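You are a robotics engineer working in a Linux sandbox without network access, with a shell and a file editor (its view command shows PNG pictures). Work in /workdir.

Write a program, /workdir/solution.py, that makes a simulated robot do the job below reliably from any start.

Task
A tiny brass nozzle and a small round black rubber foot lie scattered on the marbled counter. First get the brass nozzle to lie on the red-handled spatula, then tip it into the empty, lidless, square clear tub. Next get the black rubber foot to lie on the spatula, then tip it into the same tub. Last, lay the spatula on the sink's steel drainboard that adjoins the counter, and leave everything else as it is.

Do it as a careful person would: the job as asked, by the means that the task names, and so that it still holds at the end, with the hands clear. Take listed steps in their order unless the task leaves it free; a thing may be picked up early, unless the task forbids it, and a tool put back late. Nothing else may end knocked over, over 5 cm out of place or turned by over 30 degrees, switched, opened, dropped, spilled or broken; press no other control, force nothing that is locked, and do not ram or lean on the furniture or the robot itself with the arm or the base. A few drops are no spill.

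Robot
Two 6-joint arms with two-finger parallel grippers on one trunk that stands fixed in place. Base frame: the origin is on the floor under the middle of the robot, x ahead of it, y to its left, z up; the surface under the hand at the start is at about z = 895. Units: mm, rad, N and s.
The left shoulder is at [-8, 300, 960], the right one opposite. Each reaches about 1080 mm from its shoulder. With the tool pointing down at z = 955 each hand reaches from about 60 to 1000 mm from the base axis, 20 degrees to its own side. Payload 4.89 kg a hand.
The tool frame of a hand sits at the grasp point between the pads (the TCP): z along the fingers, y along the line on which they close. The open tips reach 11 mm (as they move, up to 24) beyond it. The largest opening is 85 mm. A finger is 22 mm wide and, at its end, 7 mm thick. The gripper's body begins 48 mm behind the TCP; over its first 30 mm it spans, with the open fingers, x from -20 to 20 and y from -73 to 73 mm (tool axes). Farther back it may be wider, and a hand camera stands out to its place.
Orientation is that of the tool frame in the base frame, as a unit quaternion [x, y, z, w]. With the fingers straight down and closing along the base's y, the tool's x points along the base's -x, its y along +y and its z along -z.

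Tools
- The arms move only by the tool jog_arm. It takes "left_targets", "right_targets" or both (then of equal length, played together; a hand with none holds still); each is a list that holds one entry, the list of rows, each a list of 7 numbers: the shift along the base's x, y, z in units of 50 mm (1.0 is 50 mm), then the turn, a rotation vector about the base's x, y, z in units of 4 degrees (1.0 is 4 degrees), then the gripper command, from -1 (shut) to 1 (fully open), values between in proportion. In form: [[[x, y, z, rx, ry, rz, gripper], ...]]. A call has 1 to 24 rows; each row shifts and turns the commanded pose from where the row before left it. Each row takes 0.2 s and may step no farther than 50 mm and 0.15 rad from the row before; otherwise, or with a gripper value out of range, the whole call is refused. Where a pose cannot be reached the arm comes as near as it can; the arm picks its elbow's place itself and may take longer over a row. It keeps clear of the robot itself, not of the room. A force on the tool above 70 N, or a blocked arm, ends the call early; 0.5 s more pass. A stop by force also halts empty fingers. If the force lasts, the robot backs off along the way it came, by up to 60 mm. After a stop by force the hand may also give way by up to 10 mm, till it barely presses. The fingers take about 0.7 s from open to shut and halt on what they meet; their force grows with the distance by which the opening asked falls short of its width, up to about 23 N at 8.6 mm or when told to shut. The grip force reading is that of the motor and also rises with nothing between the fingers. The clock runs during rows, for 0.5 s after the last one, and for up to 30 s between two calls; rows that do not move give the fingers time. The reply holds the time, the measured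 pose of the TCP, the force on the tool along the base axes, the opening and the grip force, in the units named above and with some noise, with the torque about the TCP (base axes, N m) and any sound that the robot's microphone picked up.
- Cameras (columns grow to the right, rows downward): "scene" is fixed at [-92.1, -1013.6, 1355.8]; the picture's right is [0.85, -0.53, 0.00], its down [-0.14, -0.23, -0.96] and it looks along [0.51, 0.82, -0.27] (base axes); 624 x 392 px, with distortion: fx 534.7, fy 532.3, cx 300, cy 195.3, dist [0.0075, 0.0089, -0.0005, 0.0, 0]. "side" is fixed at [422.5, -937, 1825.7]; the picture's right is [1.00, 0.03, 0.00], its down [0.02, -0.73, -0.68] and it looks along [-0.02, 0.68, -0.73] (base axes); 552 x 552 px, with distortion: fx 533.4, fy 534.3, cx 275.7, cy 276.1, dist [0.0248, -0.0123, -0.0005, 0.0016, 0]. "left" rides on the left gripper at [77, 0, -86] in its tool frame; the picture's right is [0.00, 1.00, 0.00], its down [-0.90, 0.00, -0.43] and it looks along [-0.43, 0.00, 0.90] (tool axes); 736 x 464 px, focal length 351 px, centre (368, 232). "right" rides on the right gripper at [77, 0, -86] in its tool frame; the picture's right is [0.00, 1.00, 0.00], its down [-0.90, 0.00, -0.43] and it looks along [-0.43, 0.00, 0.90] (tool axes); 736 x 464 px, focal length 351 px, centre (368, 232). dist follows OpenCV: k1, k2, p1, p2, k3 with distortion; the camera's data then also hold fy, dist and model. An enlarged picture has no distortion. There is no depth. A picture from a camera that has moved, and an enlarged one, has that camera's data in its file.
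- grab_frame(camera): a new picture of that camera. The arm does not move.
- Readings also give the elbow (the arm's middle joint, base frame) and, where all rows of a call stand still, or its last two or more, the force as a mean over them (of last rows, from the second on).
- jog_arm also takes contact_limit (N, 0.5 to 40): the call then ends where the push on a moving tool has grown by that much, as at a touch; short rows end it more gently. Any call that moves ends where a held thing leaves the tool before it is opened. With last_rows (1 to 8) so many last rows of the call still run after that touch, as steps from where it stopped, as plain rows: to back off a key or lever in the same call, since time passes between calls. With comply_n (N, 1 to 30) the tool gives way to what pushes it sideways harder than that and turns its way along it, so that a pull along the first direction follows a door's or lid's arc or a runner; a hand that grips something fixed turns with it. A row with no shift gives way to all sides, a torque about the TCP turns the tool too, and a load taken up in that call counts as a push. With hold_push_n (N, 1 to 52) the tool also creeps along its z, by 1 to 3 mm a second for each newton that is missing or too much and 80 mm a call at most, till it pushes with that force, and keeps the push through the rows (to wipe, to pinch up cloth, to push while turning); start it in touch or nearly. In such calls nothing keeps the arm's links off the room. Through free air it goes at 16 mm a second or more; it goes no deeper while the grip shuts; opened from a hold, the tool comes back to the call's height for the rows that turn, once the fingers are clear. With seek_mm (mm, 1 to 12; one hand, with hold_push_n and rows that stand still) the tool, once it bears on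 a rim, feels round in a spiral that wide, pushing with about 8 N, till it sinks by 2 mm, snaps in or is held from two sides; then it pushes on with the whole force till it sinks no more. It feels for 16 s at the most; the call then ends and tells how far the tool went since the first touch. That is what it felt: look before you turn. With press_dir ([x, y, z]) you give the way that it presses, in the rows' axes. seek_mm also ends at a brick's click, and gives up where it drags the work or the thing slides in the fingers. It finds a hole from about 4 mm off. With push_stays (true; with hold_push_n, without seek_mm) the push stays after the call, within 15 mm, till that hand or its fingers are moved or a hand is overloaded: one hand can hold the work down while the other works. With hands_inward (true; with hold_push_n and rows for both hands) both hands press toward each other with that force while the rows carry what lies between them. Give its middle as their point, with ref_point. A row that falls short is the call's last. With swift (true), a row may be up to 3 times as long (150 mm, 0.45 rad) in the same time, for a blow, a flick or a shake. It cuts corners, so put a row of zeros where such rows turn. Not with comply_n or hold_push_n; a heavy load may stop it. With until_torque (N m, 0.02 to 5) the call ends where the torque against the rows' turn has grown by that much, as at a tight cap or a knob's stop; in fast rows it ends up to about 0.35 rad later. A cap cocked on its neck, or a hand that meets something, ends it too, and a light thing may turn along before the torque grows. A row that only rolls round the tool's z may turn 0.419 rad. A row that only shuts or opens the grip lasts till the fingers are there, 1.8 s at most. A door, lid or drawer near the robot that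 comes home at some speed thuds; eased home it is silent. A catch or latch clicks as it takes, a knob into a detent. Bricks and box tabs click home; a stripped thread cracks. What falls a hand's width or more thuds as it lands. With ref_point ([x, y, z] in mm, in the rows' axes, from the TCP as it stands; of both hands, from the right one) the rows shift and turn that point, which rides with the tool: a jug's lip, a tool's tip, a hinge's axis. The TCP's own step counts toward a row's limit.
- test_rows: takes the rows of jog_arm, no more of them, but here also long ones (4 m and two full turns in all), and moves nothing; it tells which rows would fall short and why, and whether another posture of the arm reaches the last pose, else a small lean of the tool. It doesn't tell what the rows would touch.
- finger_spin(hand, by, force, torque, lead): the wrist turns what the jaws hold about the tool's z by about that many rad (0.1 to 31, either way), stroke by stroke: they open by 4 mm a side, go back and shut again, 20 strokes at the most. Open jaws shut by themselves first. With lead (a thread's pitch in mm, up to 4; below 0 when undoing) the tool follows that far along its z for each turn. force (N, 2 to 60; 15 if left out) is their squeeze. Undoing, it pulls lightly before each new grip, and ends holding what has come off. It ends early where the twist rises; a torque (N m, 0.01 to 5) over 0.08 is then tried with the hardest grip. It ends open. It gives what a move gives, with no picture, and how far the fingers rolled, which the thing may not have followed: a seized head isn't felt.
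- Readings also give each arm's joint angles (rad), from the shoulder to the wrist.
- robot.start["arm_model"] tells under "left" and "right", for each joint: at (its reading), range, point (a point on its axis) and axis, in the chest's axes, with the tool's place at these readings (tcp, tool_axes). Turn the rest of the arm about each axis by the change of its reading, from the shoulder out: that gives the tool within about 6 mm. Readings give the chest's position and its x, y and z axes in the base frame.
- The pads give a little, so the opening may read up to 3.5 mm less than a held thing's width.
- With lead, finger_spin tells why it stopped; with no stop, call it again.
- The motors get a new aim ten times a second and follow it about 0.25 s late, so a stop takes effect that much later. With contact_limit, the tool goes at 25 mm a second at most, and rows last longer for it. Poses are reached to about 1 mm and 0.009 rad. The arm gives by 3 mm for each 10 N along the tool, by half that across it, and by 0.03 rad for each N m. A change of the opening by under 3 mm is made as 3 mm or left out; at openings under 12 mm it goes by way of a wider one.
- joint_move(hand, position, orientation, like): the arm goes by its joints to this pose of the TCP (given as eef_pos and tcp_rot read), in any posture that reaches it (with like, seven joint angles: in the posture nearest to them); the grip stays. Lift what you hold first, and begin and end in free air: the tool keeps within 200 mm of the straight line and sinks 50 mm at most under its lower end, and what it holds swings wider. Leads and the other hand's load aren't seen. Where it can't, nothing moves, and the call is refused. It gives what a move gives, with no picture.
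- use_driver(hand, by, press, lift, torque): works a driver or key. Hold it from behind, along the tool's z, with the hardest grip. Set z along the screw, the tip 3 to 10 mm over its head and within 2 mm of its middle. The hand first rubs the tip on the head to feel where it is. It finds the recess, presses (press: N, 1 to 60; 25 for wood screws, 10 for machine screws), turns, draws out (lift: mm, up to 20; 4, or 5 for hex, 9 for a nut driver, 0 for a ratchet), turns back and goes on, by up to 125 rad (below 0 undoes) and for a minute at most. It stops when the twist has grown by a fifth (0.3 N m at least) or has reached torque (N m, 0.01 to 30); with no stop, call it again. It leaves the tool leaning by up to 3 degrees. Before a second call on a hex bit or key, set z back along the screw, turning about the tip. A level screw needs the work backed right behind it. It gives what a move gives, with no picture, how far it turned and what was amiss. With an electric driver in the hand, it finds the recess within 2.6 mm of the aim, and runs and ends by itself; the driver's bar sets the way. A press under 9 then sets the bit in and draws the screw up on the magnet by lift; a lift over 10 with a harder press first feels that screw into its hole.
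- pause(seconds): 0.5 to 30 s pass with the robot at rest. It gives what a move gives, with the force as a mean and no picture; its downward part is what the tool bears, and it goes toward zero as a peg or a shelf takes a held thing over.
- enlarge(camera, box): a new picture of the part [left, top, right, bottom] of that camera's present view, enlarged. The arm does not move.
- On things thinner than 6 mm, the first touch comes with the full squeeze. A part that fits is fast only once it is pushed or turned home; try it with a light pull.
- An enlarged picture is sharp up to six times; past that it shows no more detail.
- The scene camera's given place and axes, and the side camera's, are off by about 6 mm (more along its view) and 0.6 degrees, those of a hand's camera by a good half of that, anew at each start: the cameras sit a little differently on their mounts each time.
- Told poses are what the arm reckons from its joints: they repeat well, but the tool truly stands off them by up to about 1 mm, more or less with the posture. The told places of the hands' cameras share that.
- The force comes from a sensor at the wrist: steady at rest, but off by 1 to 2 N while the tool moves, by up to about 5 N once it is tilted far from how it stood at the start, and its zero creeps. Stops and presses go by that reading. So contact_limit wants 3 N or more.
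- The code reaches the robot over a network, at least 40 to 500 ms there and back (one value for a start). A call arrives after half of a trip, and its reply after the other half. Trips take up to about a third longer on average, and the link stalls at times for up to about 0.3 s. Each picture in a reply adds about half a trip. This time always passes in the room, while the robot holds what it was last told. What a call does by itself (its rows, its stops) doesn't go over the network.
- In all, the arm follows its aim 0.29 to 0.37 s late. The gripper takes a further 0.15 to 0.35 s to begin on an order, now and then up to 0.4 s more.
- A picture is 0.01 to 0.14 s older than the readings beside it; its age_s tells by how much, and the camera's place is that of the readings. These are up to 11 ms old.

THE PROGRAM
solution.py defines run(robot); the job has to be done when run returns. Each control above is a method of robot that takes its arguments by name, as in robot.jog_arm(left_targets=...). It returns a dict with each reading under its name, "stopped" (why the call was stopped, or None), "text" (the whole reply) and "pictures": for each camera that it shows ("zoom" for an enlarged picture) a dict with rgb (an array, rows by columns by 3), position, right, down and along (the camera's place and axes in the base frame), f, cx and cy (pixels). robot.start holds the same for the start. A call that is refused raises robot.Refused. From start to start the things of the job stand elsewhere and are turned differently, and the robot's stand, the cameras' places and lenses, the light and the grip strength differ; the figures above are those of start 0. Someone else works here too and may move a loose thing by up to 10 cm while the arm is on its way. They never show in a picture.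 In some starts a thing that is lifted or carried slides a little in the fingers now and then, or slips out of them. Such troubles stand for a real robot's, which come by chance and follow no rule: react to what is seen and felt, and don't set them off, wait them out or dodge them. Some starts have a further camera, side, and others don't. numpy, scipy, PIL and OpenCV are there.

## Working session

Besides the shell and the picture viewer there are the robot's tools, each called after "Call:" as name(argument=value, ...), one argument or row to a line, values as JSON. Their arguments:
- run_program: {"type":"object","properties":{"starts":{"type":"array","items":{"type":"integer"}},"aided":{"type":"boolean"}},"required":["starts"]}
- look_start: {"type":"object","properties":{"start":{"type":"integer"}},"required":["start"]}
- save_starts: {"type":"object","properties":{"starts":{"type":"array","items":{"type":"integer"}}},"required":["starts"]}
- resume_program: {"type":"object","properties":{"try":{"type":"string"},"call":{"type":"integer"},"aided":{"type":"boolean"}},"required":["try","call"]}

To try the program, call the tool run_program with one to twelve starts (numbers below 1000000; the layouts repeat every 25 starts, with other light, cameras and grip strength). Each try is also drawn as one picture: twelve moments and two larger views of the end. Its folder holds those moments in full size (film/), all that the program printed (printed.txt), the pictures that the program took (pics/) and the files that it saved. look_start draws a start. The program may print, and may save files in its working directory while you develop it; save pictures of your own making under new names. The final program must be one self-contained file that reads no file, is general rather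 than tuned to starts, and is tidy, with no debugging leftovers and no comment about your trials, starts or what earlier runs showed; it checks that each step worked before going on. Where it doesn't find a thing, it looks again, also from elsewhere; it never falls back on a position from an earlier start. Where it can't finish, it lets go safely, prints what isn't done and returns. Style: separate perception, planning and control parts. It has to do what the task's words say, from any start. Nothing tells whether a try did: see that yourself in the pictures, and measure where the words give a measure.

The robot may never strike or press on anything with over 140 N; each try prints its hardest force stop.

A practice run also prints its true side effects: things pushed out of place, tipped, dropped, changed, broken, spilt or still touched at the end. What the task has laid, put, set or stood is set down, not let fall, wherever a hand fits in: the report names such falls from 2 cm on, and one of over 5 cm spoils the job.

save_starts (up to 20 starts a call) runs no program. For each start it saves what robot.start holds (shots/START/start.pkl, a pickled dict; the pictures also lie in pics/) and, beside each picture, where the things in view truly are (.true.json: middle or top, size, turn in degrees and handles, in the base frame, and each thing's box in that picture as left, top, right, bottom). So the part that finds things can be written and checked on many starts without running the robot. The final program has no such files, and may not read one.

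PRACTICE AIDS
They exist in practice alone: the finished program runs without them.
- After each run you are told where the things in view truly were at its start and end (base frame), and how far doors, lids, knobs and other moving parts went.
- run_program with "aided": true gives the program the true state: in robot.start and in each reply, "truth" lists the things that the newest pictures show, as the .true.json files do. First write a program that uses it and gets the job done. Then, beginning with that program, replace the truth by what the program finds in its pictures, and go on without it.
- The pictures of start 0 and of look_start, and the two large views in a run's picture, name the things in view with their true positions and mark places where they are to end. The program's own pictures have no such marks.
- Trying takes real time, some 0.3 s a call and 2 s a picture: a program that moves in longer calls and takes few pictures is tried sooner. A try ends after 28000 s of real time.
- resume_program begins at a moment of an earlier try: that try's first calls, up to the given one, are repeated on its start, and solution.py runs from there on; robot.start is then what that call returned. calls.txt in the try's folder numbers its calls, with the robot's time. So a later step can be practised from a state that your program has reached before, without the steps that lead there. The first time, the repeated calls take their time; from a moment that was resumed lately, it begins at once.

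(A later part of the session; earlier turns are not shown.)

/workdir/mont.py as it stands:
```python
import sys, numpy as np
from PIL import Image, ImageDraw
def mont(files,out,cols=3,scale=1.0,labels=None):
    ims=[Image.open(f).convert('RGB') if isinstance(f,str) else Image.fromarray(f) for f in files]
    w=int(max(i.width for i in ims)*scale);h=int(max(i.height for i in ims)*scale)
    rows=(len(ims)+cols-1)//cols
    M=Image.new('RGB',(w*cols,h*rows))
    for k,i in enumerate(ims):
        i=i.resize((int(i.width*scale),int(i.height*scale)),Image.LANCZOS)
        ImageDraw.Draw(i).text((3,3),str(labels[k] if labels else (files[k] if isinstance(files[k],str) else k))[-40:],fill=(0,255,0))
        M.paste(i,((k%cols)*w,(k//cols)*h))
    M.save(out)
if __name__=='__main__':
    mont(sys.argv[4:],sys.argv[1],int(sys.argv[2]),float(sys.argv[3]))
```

View /workdir/tmp/a.png

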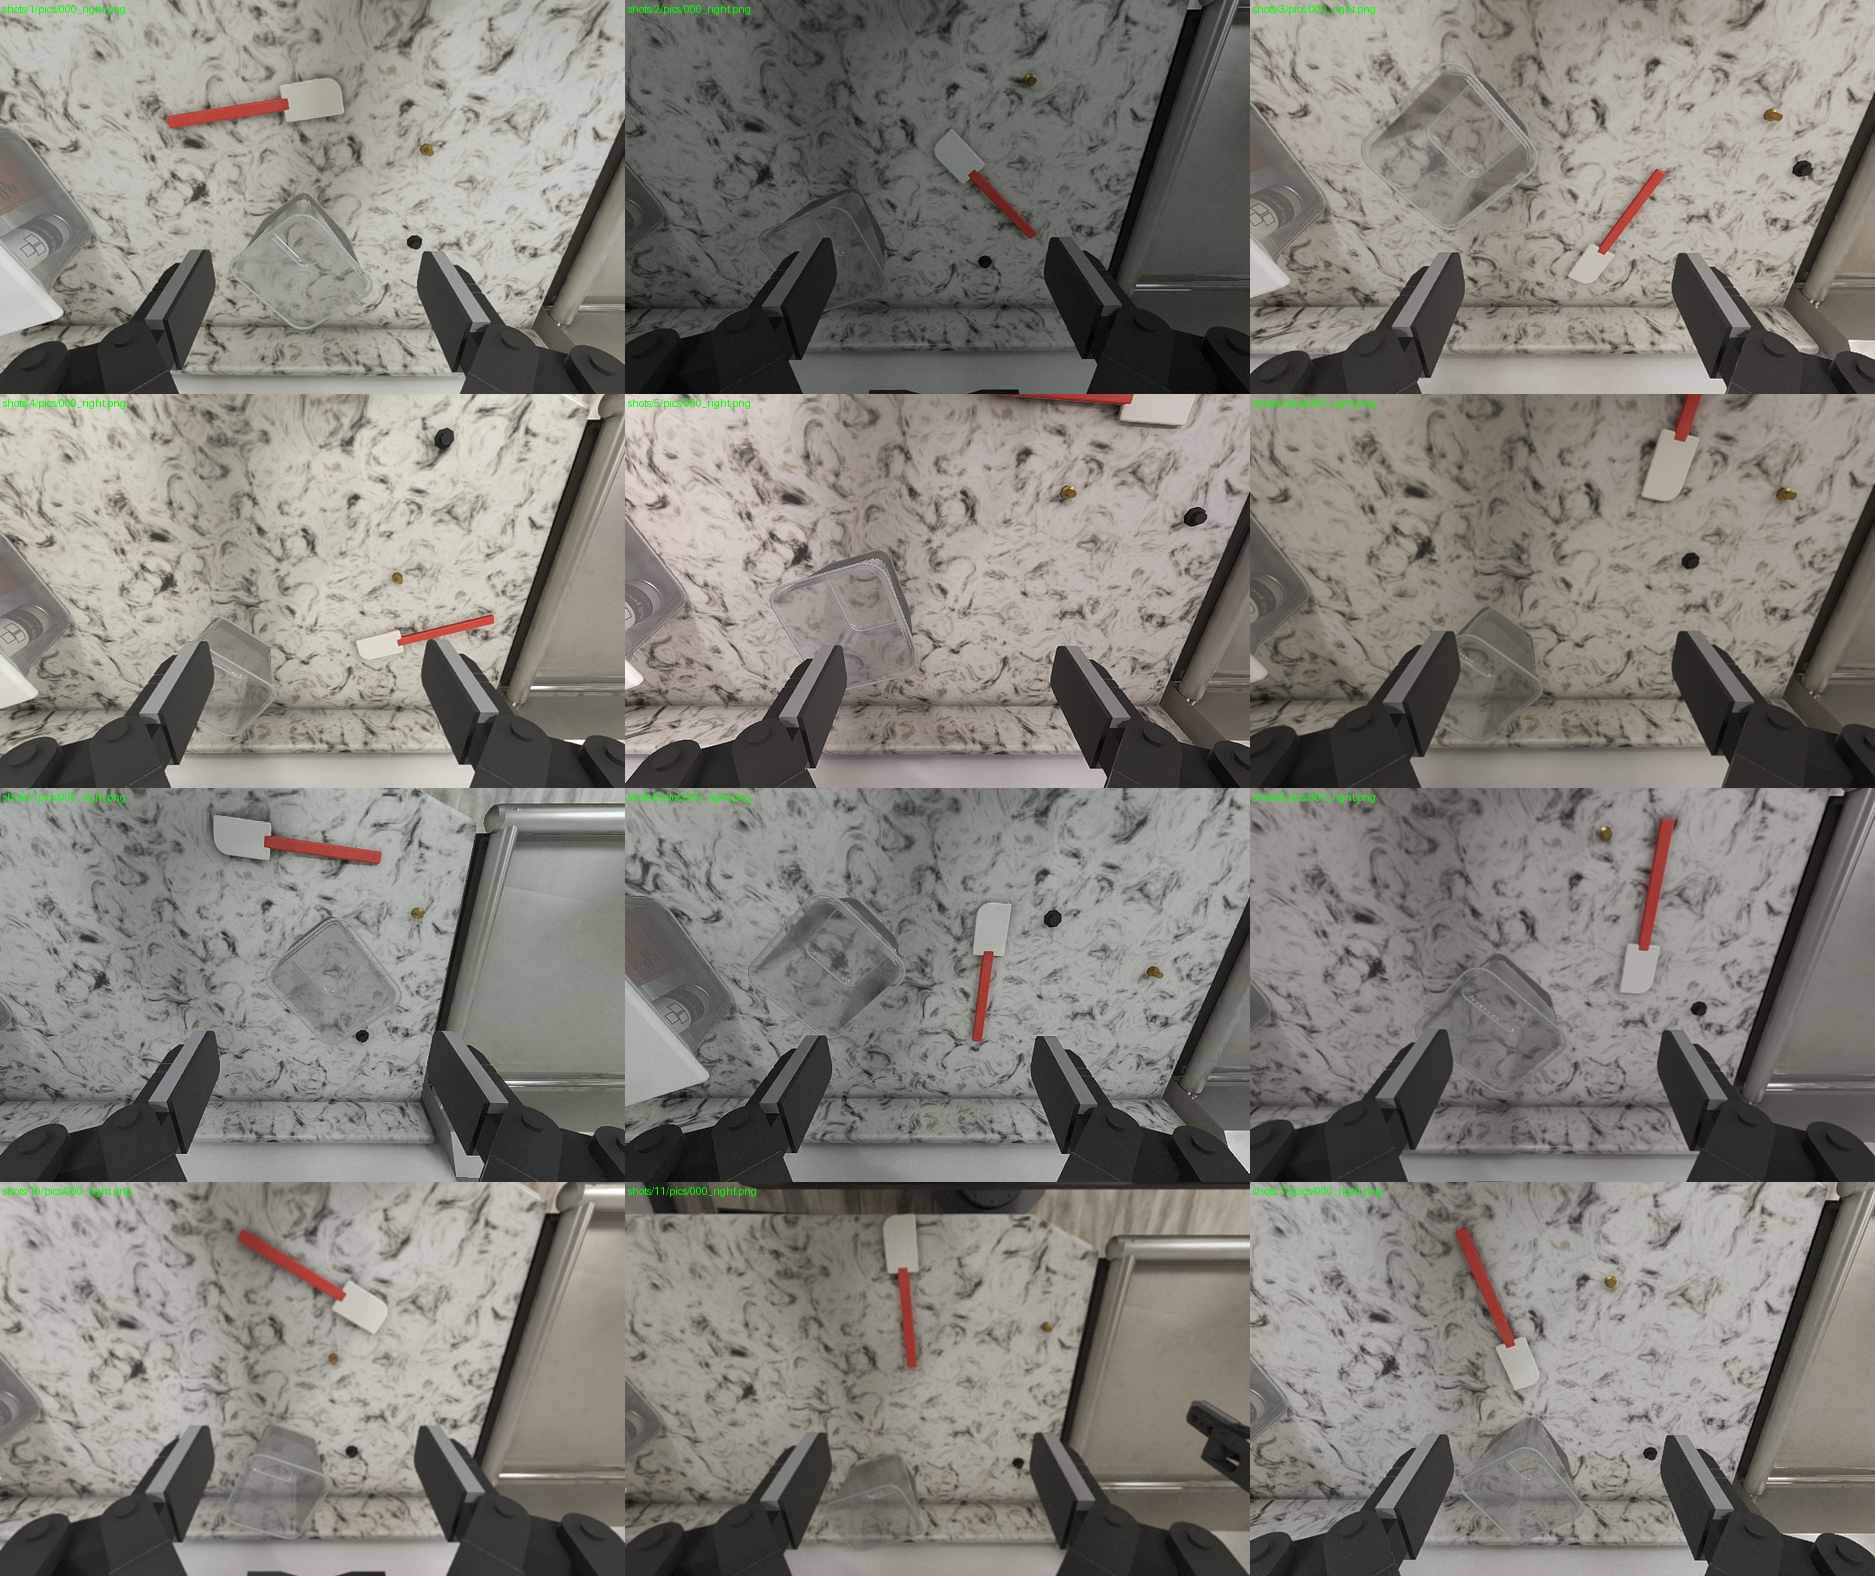

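View /workdir/tmp/b.png

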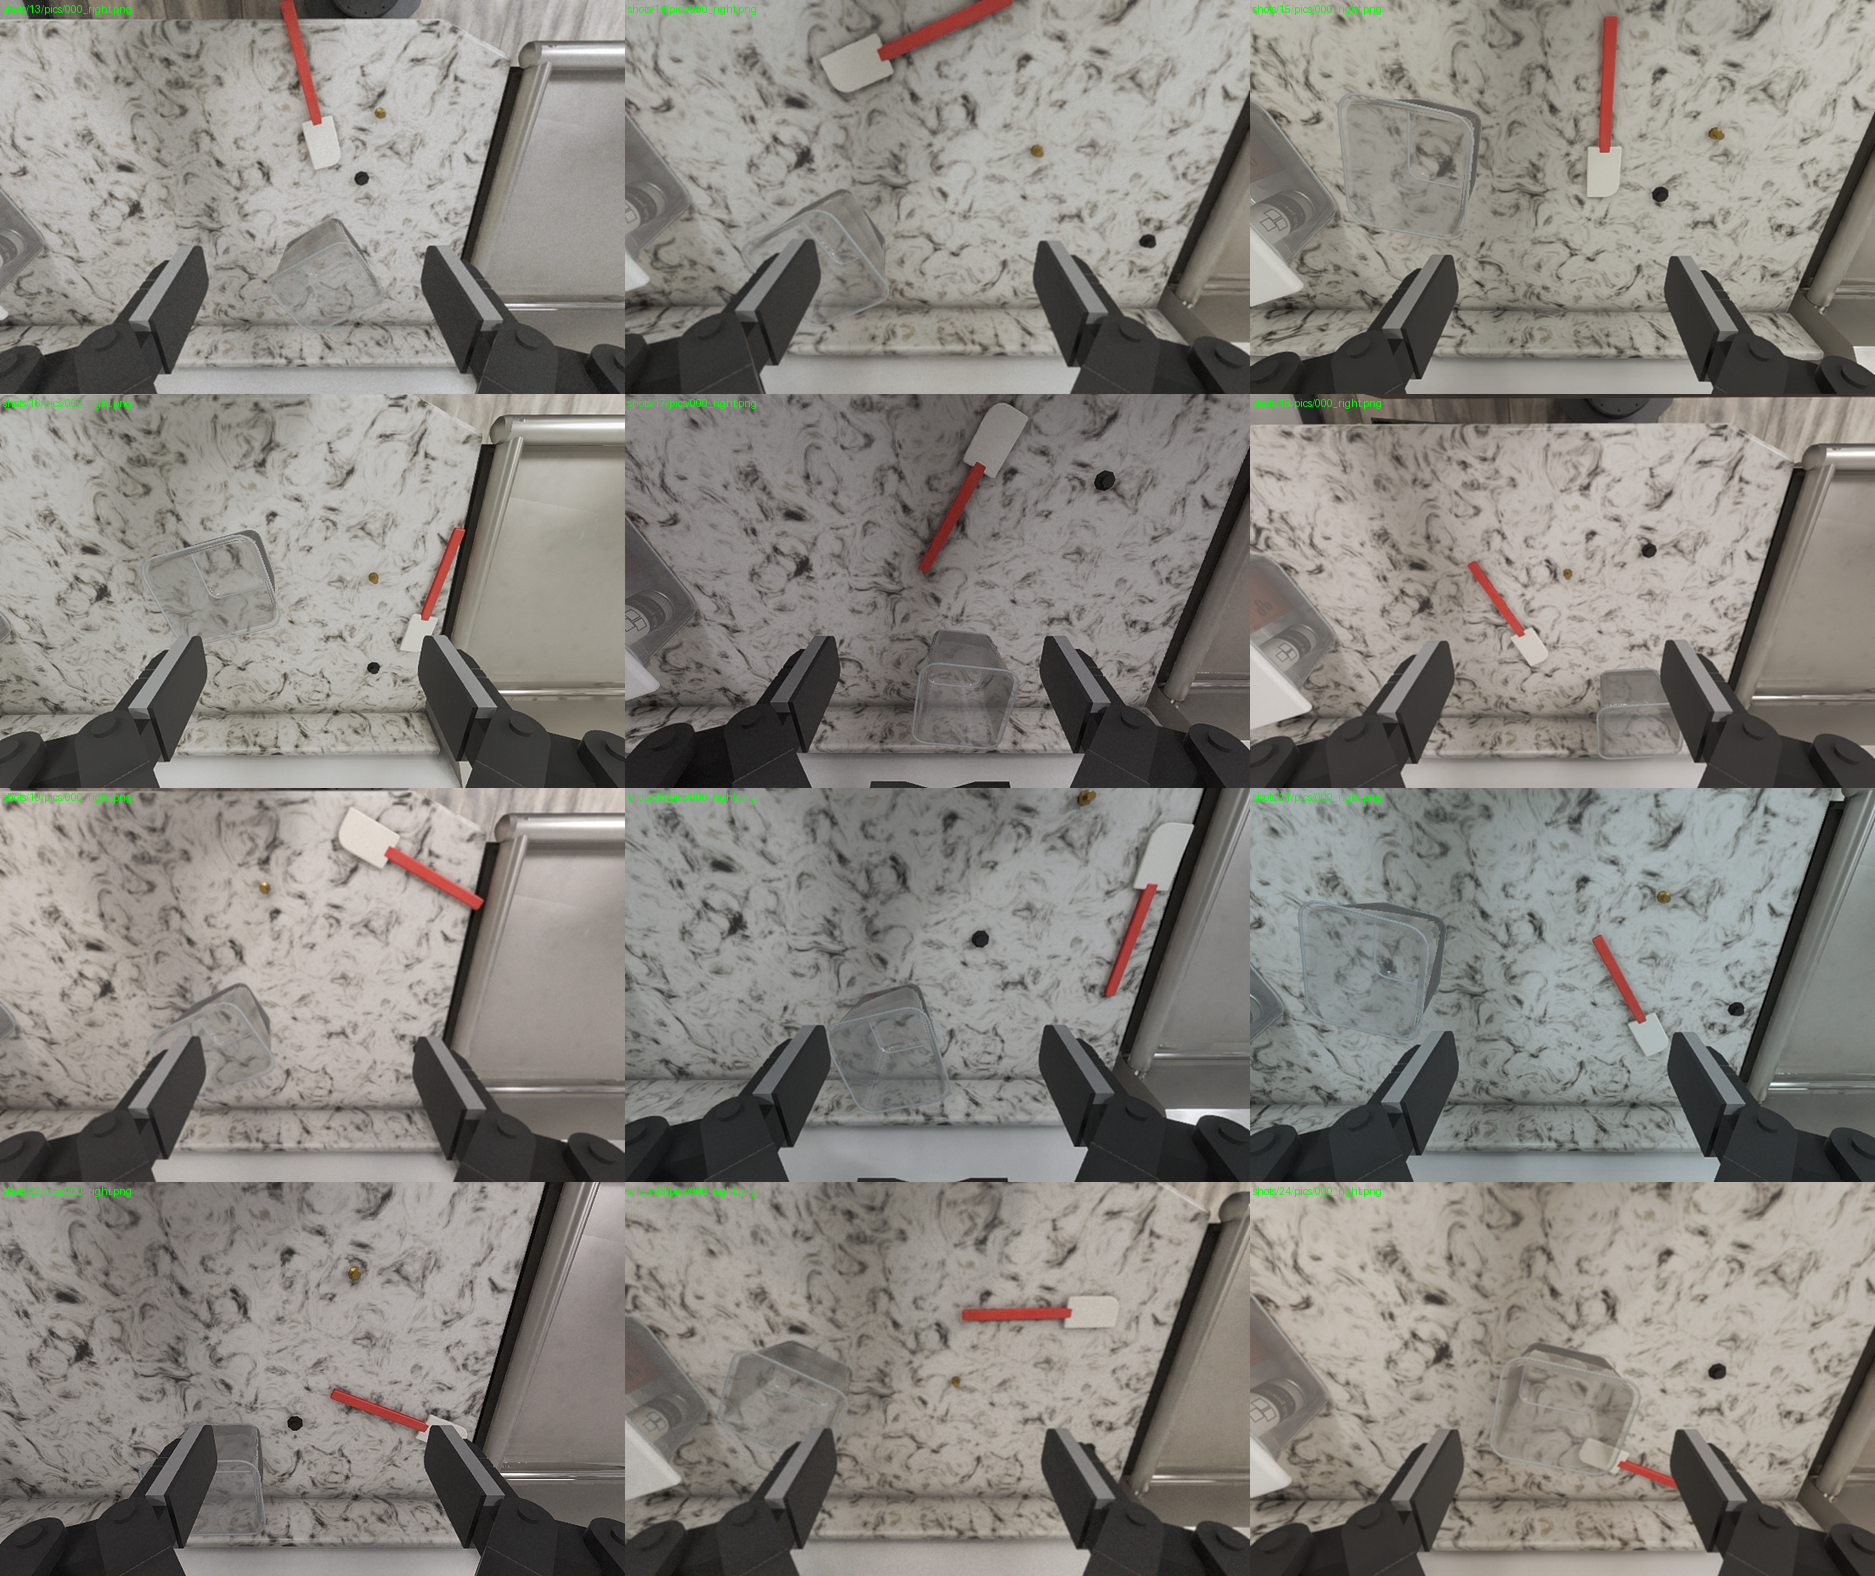

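View /workdir/tmp/c.png

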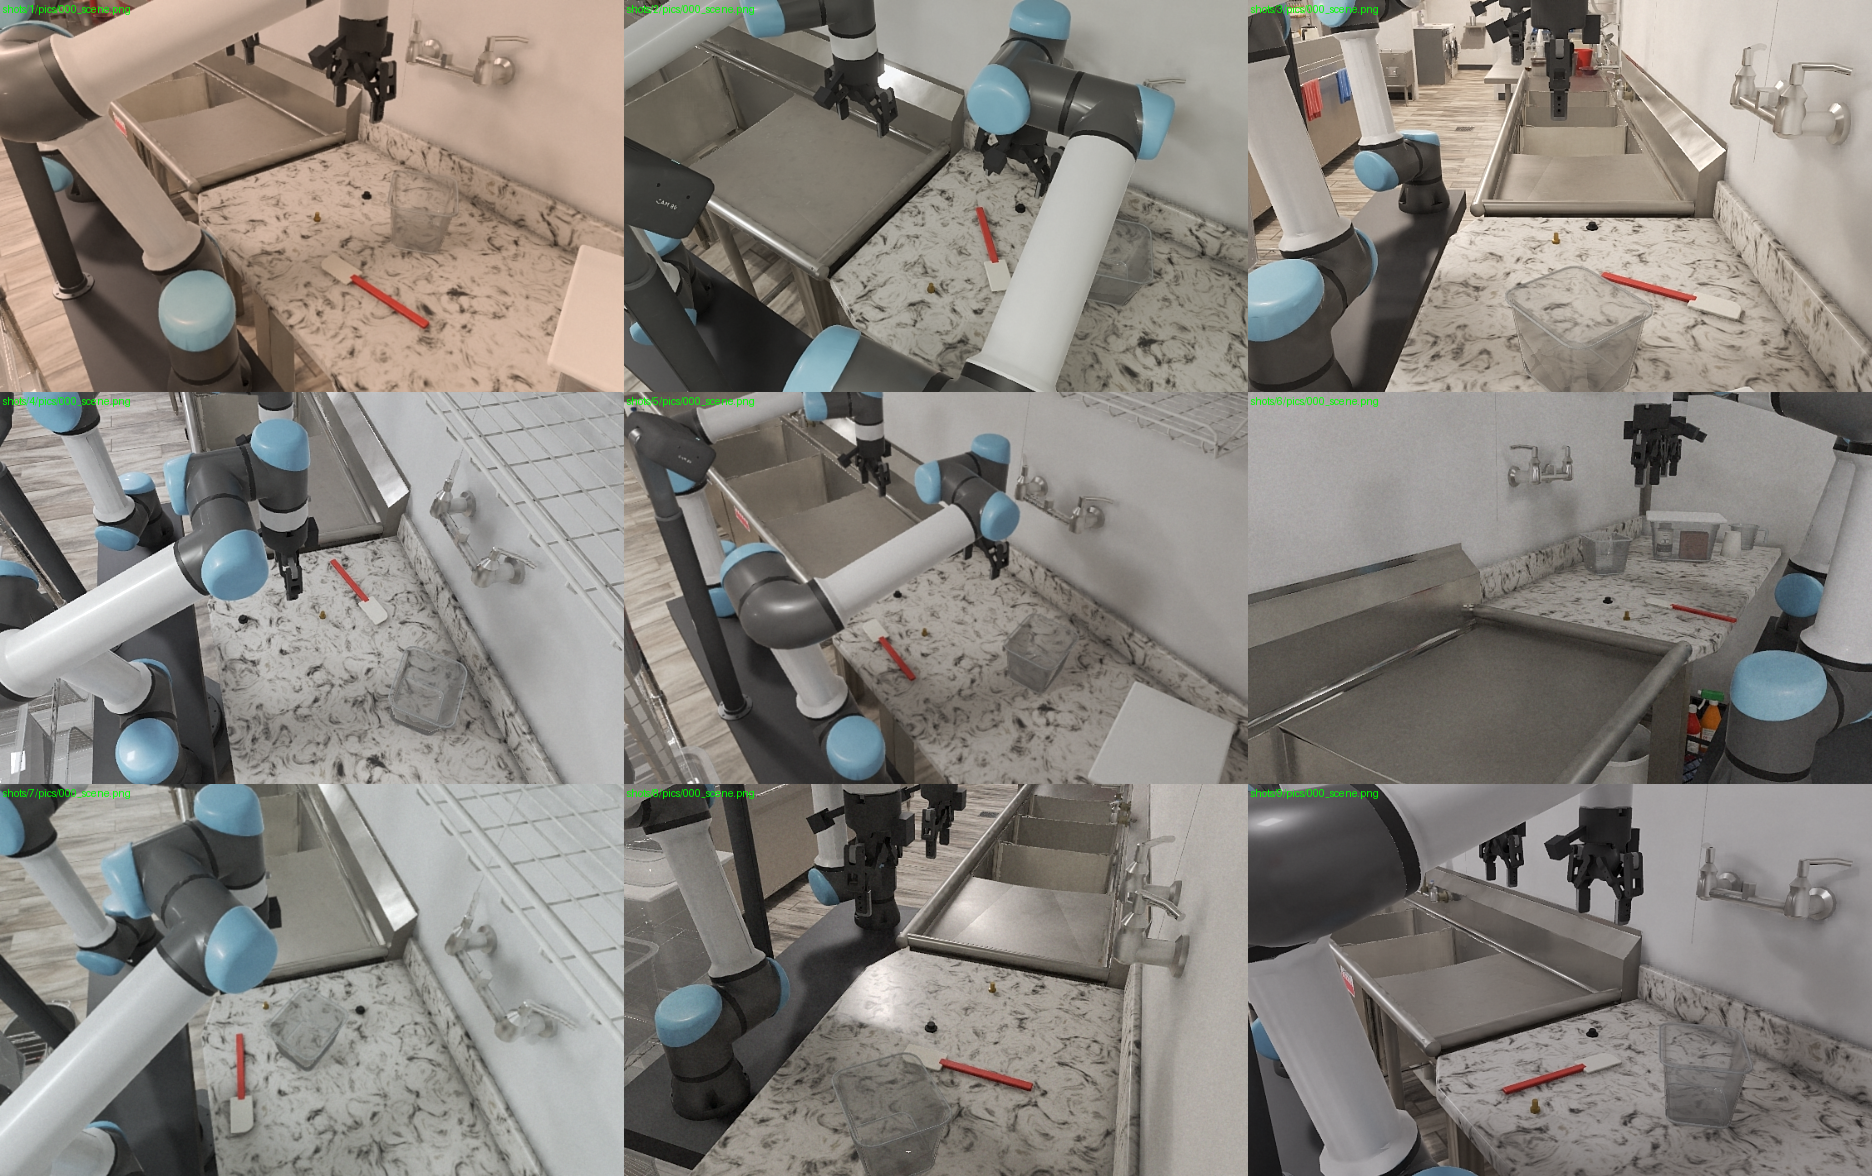

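View /workdir/tmp/d.png

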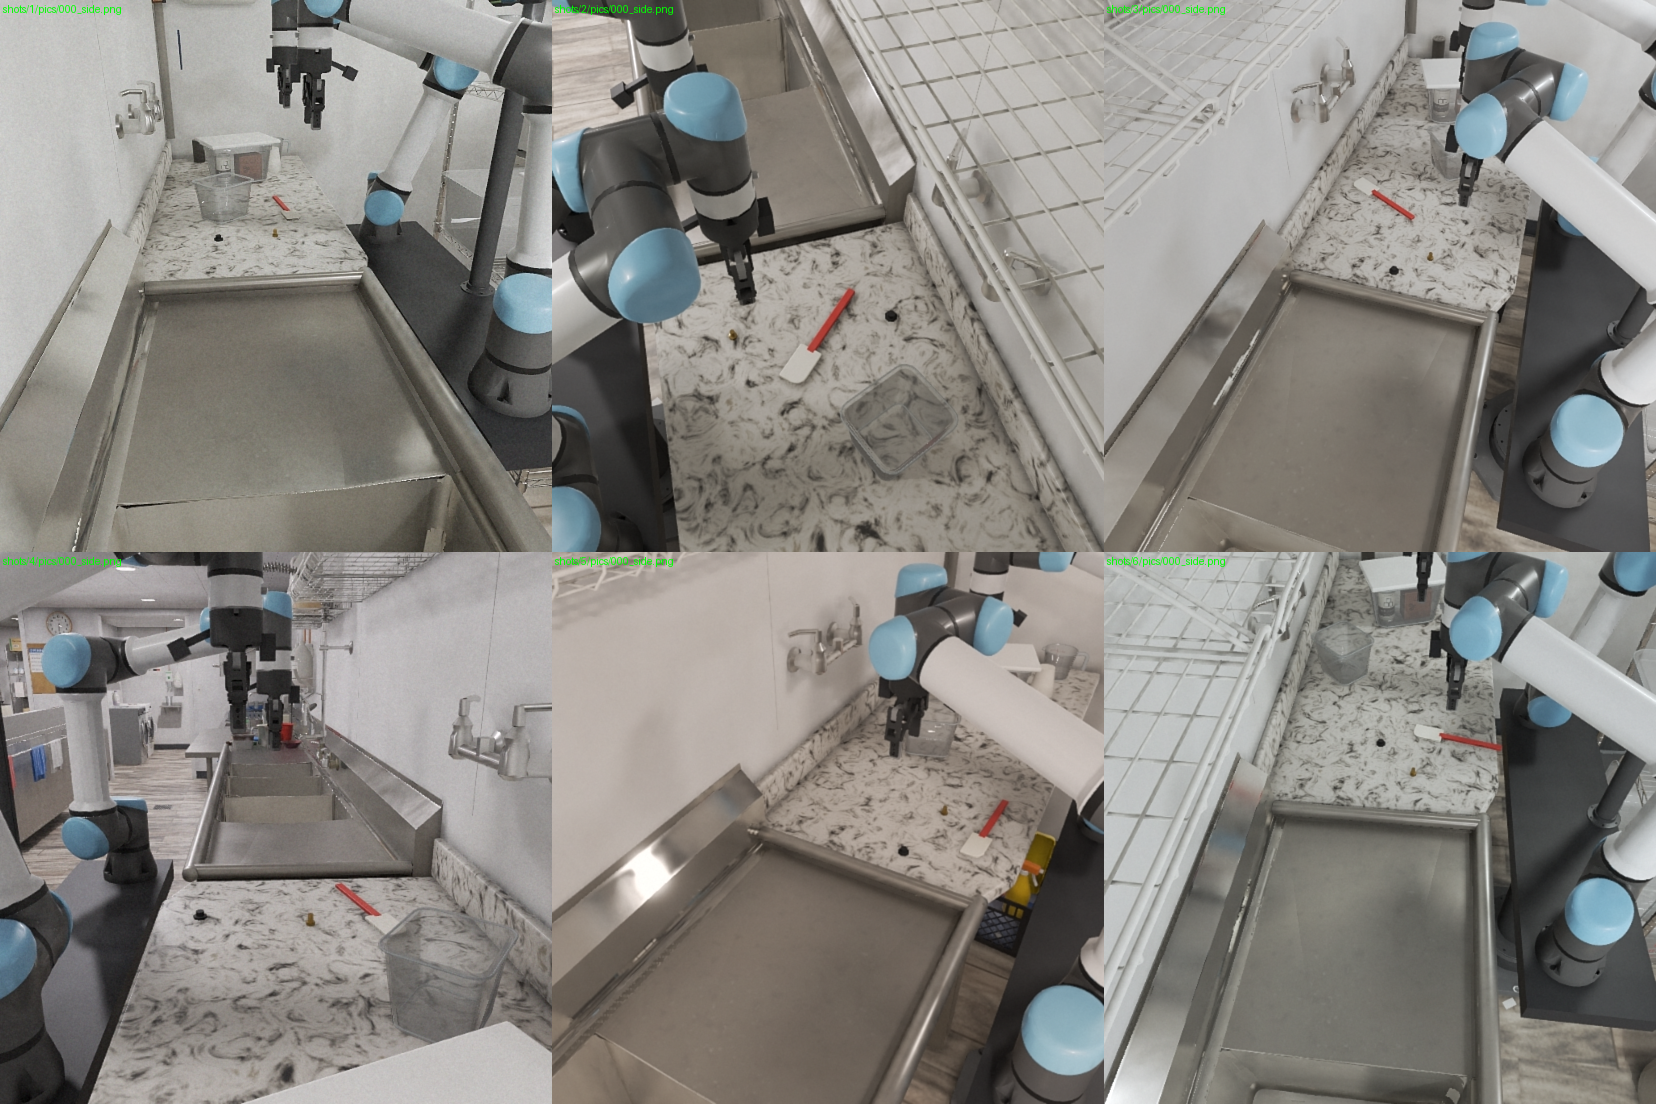

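```bash
cd /workdir; cat > solution.py <<'E'
import numpy as np, pickle, time
from scipy.spatial.transform import Rotation as Rot
DOWN=np.diag([-1.,1,-1])
def pose(r,h): return np.array(r[h+'_eef_pos']), Rot.from_quat(r[h+'_tcp_rot']).as_matrix()
def ori(yaw,pitch=0): return Rot.from_euler('z',yaw,degrees=True).as_matrix()@Rot.from_euler('y',pitch,degrees=True).as_matrix()@DOWN
class B:
    def __init__(s,robot): s.robot=robot; s.r=robot.start; s.log=[]
    def move(s,h,p,R,g=1,step=40,**kw):
        p0,R0=pose(s.r,h); d=np.array(p)-p0; rv=Rot.from_matrix(R@R0.T).as_rotvec()
        n=int(max(1,np.ceil(np.linalg.norm(d)/step),np.ceil(np.linalg.norm(rv)/0.14)))
        rows=[[*(d/n/50),*(np.degrees(rv)/n/4),g]]*n
        for i in range(0,n,24):
            t=time.time()
            s.r=s.robot.jog_arm(**{h+'_targets':[[list(map(float,x)) for x in rows[i:i+24]]]},**kw)
            print('move',h,np.round(p),n,'->',s.r[h+'_eef_pos'],s.r['stopped'],list(s.r['pictures']),s.r['clock'],round(time.time()-t,1))
        return s.r
    def keep(s,name,r):
        s.log.append((name,{k:v for k,v in r.items()}))
def run(robot):
    b=B(robot)
    T={t['name']:t for t in robot.start['truth']} if isinstance(robot.start['truth'],list) else robot.start['truth']
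    print(T)
    r=b.move('left',[400,400,1250],ori(0)); print(r['text']); print(r.keys())
    b.keep('left',r)
    tub=np.array(T['small clear tub']['centre']); sp=np.array(T['rubber spatula']['centre'])
    def view(name,target,dist,yaw,pitch,box=None):
        R=ori(yaw,pitch); along=R@np.array([-0.43,0,0.9028]); cam=np.array(target)-dist*along
        r=b.move('right',cam-R@np.array([77,0,-86]),R); b.keep(name,r)
        if box: 
            z=robot.enlarge(camera='right',box=box); b.keep(name+'z',z); print({k:v for k,v in z['pictures']['zoom'].items() if k!='rgb'}, z['pictures']['zoom']['rgb'].shape)
    view('tub',tub,400,0,25.5,[248,122,488,342])
    view('tubside',tub,400,-90,-25,[248,122,488,342])
    view('spat',sp,330,-68,25.5,[188,132,548,332])
    view('spatside',sp,300,-68,-25,[188,132,548,332])
    view('noz',T['spray jet']['centre'],300,0,-25,[328,202,408,262])
    view('foot',T['rubber foot']['centre'],300,0,-25,[328,202,408,262])
    r=robot.grab_frame(camera='right'); print(r['text'])
    r=robot.test_rows(right_targets=[[[0,10,0,0,0,0,1],[0,10,0,0,0,0,1]]]); print(r)
    pickle.dump(b.log,open('log.pkl','wb'))
E
```

```text
(no output)
```

Call:
run_program(
  starts=[0],
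  aided=true,
)

```text
start 0: the program ran to its end; ended at 22 s after 15 calls; force stops 0; side effects: none; picture: runs/003_start0/film.png
truly, at the start (base frame, mm): spray jet middle [497.0, 74.0, 906.0], turned -58.0 degrees; rubber spatula middle [392.0, -169.0, 899.0], turned 22.0 degrees; small clear tub middle [465.0, -527.0, 957.0], turned -31.0 degrees; rubber foot middle [685.0, -119.0, 902.0], turned -106.0 degrees; clean side drainboard top [530.0, 442.0, 872.0], turned 180.0 degrees
truly, at the end (base frame, mm): spray jet middle [497.0, 74.0, 906.0], turned -58.0 degrees; rubber spatula middle [392.0, -169.0, 899.0], turned 22.0 degrees; small clear tub middle [465.0, -527.0, 957.0], turned -31.0 degrees; rubber foot middle [685.0, -119.0, 902.0], turned -106.0 degrees; clean side drainboard top [530.0, 442.0, 872.0], turned 180.0 degrees; capped wall faucet hot handle middle [794.0, -104.0, 1305.0], turned to 0.0 degrees (shut 0.0, open 90.0); capped wall faucet cold handle middle [794.0, -337.0, 1305.0], turned to 0.0 degrees (shut 0.0, open 90.0)
truly, parts that move: capped wall faucet cold handle turns from 0 (shut) to 90 (open) degrees: 0 at the start, 0 to 0 on the way, 0 at the end; capped wall faucet hot handle turns from 0 (shut) to 90 (open) degrees: 0 at the start, 0 to 0 on the way, 0 at the end
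right [ 345.  -53. 1045.] 7 -> [344.4, -53.0, 1044.5] None [] 14.6 1.7
{'position': array([ 305. ,   44.3, 1090. ]), 'right': array([ 0.9276,  0.3735, -0.001 ]), 'down': array([ 0.2381, -0.5893,  0.772 ]), 'along': array([ 0.2878, -0.7164, -0.6355]), 'f': 718.2, 'cx': 368.0, 'cy': 232.0, 'age_s': 0.024} (464, 736, 3)
move right [ 372.   74. 1052.] 9 -> [371.7, 73.7, 1051.6] None [] 17.7 2.3
{'position': array([ 265.4,   72.8, 1097.4]), 'right': array([ 0.001 ,  1.    , -0.0014]), 'down': array([6.350e-01, 4.000e-04, 7.725e-01]), 'along': array([ 0.7725, -0.0017, -0.635 ]), 'f': 2716.7, 'cx': 368.0, 'cy': 232.0, 'age_s': 0.039} (464, 736, 3)
move right [ 560. -119. 1048.] 7 -> [559.8, -119.3, 1046.7] None [] 20.4 1.7
{'position': array([ 454.2, -120.9, 1093. ]), 'right': array([-0.0072,  1.    ,  0.0037]), 'down': array([0.6417, 0.0018, 0.7671]), 'along': array([ 0.7669,  0.0079, -0.6417]), 'f': 2716.7, 'cx': 368.0, 'cy': 232.0, 'age_s': 0.023} (464, 736, 3)
taken
{'stopped': None, 'text': 'right hand would fall short: row 1, 2 (row 1: the arm would meet the other arm; short by 78.0 mm and 0.0 rad; no clear posture reaches the last pose from here)', 'right hand would fall short': 'row 1, 2 (row 1: the arm would meet the other arm; short by 78.0 mm and 0.0 rad; no clear posture reaches the last pose from here)', 'truth': [{'name': 'spray jet', 'centre': [497.0, 74.0, 906.0], 'size': [18.0, 18.0, 22.0], 'yaw': -58.0, 'tilt': 0, 'foot_top_z': [895.0, 917.0]}, {'name': 'rubber spatula', 'centre': [392.0, -169.0, 899.0], 'size': [255.0, 52.0, 9.0], 'yaw': 22.0, 'tilt': 0, 'foot_top_z': [895.0, 904.0]}, {'name': 'small clear tub', 'centre': [465.0, -527.0, 957.0], 'size': [164.0, 140.0, 125.0], 'yaw': -31.0, 'tilt': 0, 'foot_top_z': [895.0, 1020.0]}, {'name': 'rubber foot', 'centre':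 [685.0, -119.0, 902.0], 'size': [28.0, 28.0, 14.0], 'yaw': -106.0, 'tilt': 0, 'foot_top_z': [895.0, 909.0]}, {'name': 'clean side drainboard', 'top': [530.0, 442.0, 872.0], 'size': [420.0, 505.0], 'yaw': 180.0}, {'name': 'capped wall faucet hot handle', 'centre': [794.0, -104.0, 1305.0], 'handles': [[810.0, -85.0, 1310.0]], 'moves': 'turns', 'axis': [0.0, 0.0, 1.0], 'pivot': [780.0, -120.0, 1300.0], 'now': 0.0, 'shut_open': [0.0, 90.0]}, {'name': 'capped wall faucet cold handle', 'centre': [794.0, -337.0, 1305.0], 'handles': [[810.0, -355.0, 1310.0]], 'moves': 'turns', 'axis': [0.0, 0.0, -1.0], 'pivot': [780.0, -320.0, 1300.0], 'now': 0.0, 'shut_open': [0.0, 90.0]}], 'pictures': {}}
```

```bash
cd /workdir; ls -R runs/003_start0 | head -50; cut -c1-300 runs/003_start0/printed.txt | head -40; cat runs/003_start0/calls.txt | cut -c1-200
```

```text
runs/003_start0:
calls.txt
film
film.png
log.pkl
pics
printed.txt
solution.py

runs/003_start0/film:
00_0s.png
01_0s.png
02_5s.png
03_5s.png
04_5s.png
05_12s.png
06_12s.png
07_18s.png
08_18s.png
09_18s.png
10_22s.png
11_22s.png

runs/003_start0/pics:
000_left.json
000_left.png
000_right.json
000_right.png
000_scene.json
000_scene.png
000_side.json
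000_side.png
004_zoom.json
004_zoom.png
006_zoom.json
006_zoom.png
009_zoom.json
009_zoom.png
011_zoom.json
011_zoom.png
014_zoom.json
014_zoom.png
016_zoom.json
016_zoom.png
017_right.json
017_right.png
{'spray jet': {'name': 'spray jet', 'centre': [497.0, 74.0, 906.0], 'size': [18.0, 18.0, 22.0], 'yaw': -58.0, 'tilt': 0, 'foot_top_z': [895.0, 917.0]}, 'rubber spatula': {'name': 'rubber spatula', 'centre': [392.0, -169.0, 899.0], 'size': [255.0, 52.0, 9.0], 'yaw': 22.0, 'tilt': 0, 'foot_top_z': [89
move left [ 400  400 1250] 8 -> [399.7, 400.5, 1249.6] None [] 2.4 1.3
clock: 2.4
left_eef_pos: [399.7, 400.5, 1249.6]
left_tcp_rot: [0.001, 1.0, -0.003, 0.0]
left_ft_force: [0.1, -0.6, 0.4]
left_wrist_torque: [0.11, 0.02, -0.01]
left_gripper_width: 85.2
left_gripper_force: 0.1
left_joint angles: [-0.351, -0.372, 0.0, 1.588, 1.213, 1.566, -0.353]
left_elbow: [-83.1, 360.0, 1356.0]
right_eef_pos: [319.0, -220.3, 1316.5]
right_tcp_rot: [0.0, 1.0, 0.0, 0.0]
right_ft_force: [0.1, 0.5, -0.1]
right_wrist_torque: [-0.07, 0.03, 0.0]
right_gripper_width: 85.2
right_gripper_force: 0.0
right_joint angles: [0.236, -0.337, 0.0, 1.379, 1.044, 1.571, 0.236]
right_elbow: [-77.9, -445.9, 1361.1]
left joints allow a turn about the tool's z of: [2.618, -3.316]
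chest position: [-0.0, 0.1, 959.9]
chest axes: [[1.0, 0.0, 0.0], [0.0, 1.0, 0.0], [0.0, 0.0, 1.0]]
dict_keys(['stopped', 'text', 'clock', 'left_eef_pos', 'left_tcp_rot', 'left_ft_force', 'left_wrist_torque', 'left_gripper_width', 'left_gripper_force', 'left_joint angles', 'left_elbow', 'right_eef_pos', 'right_tcp_rot', 'right_ft_force', 'right_wrist_torque', 'right_gripper_width', 'right_gripper_
move right [ 498. -527. 1246.] 10 -> [498.5, -526.8, 1247.0] None [] 5.3 1.5
{'position': array([ 465.9, -528. , 1357.1]), 'right': array([ 0.0026,  1.    , -0.0011]), 'down': array([ 1.    , -0.0026,  0.002 ]), 'along': array([ 0.0021, -0.0011, -1.    ]), 'f': 740.9, 'cx': 368.0, 'cy': 232.0, 'age_s': 0.053} (464, 736, 3)
move right [ 465. -325. 1166.] 13 -> [464.3, -324.4, 1165.7] None [] 9.3 2.1
{'position': array([ 464.6, -219. , 1212. ]), 'right': array([1.0e+00, 2.4e-03, 1.0e-04]), 'down': array([ 0.0016, -0.6386,  0.7695]), 'along': array([ 0.0019, -0.7695, -0.6386]), 'f': 740.9, 'cx': 368.0, 'cy': 232.0, 'age_s': 0.039} (464, 736, 3)
move right [ 404. -199. 1118.] 7 -> [404.4, -198.4, 1118.8] None [] 11.9 1.4
{'position': array([ 392.8, -170. , 1229.7]), 'right': array([ 0.9267,  0.3759, -0.0017]), 'down': array([ 0.3759, -0.9267, -0.0035]), 'along': array([-0.0029,  0.0027, -1.    ]), 'f': 718.2, 'cx': 368.0, 'cy': 232.0, 'age_s': 0.037} (464, 736, 3)
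move right [ 345.  -53. 1045.] 7 -> [344.4, -53.0, 1044.5] None [] 14.6 1.7
{'position': array([ 305. ,   44.3, 1090. ]), 'right': array([ 0.9276,  0.3735, -0.001 ]), 'down': array([ 0.2381, -0.5893,  0.772 ]), 'along': array([ 0.2878, -0.7164, -0.6355]), 'f': 718.2, 'cx': 368.0, 'cy': 232.0, 'age_s': 0.024} (464, 736, 3)
move right [ 372.   74. 1052.] 9 -> [371.7, 73.7, 1051.6] None [] 17.7 2.3
{'position': array([ 265.4,   72.8, 1097.4]), 'right': array([ 0.001 ,  1.    , -0.0014]), 'down': array([6.350e-01, 4.000e-04, 7.725e-01]), 'along': array([ 0.7725, -0.0017, -0.635 ]), 'f': 2716.7, 'cx': 368.0, 'cy': 232.0, 'age_s': 0.039} (464, 736, 3)
move right [ 560. -119. 1048.] 7 -> [559.8, -119.3, 1046.7] None [] 20.4 1.7
{'position': array([ 454.2, -120.9, 1093. ]), 'right': array([-0.0072,  1.    ,  0.0037]), 'down': array([0.6417, 0.0018, 0.7671]), 'along': array([ 0.7669,  0.0079, -0.6417]), 'f': 2716.7, 'cx': 368.0, 'cy': 232.0, 'age_s': 0.023} (464, 736, 3)
taken
{'stopped': None, 'text': 'right hand would fall short: row 1, 2 (row 1: the arm would meet the other arm; short by 78.0 mm and 0.0 rad; no clear posture reaches the last pose from here)', 'right hand would fall short': 'row 1, 2 (row 1: the arm would meet the other arm; short by 78.0 mm and 0.0 rad
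1 2.4 s jog_arm
2 5.3 s jog_arm
3 5.6 s enlarge
4 9.3 s jog_arm
5 9.5 s enlarge
6 11.9 s jog_arm
7 12.2 s enlarge
8 14.6 s jog_arm
9 14.8 s enlarge
10 17.7 s jog_arm
11 18.0 s enlarge
12 20.4 s jog_arm
13 20.6 s enlarge
14 21.0 s grab_frame
15 21.4 s test_rows
```

```bash
cd /workdir; python3 mont.py tmp/a.png 2 1 runs/003_start0/pics/*zoom.png
```

```text
(no output)
```

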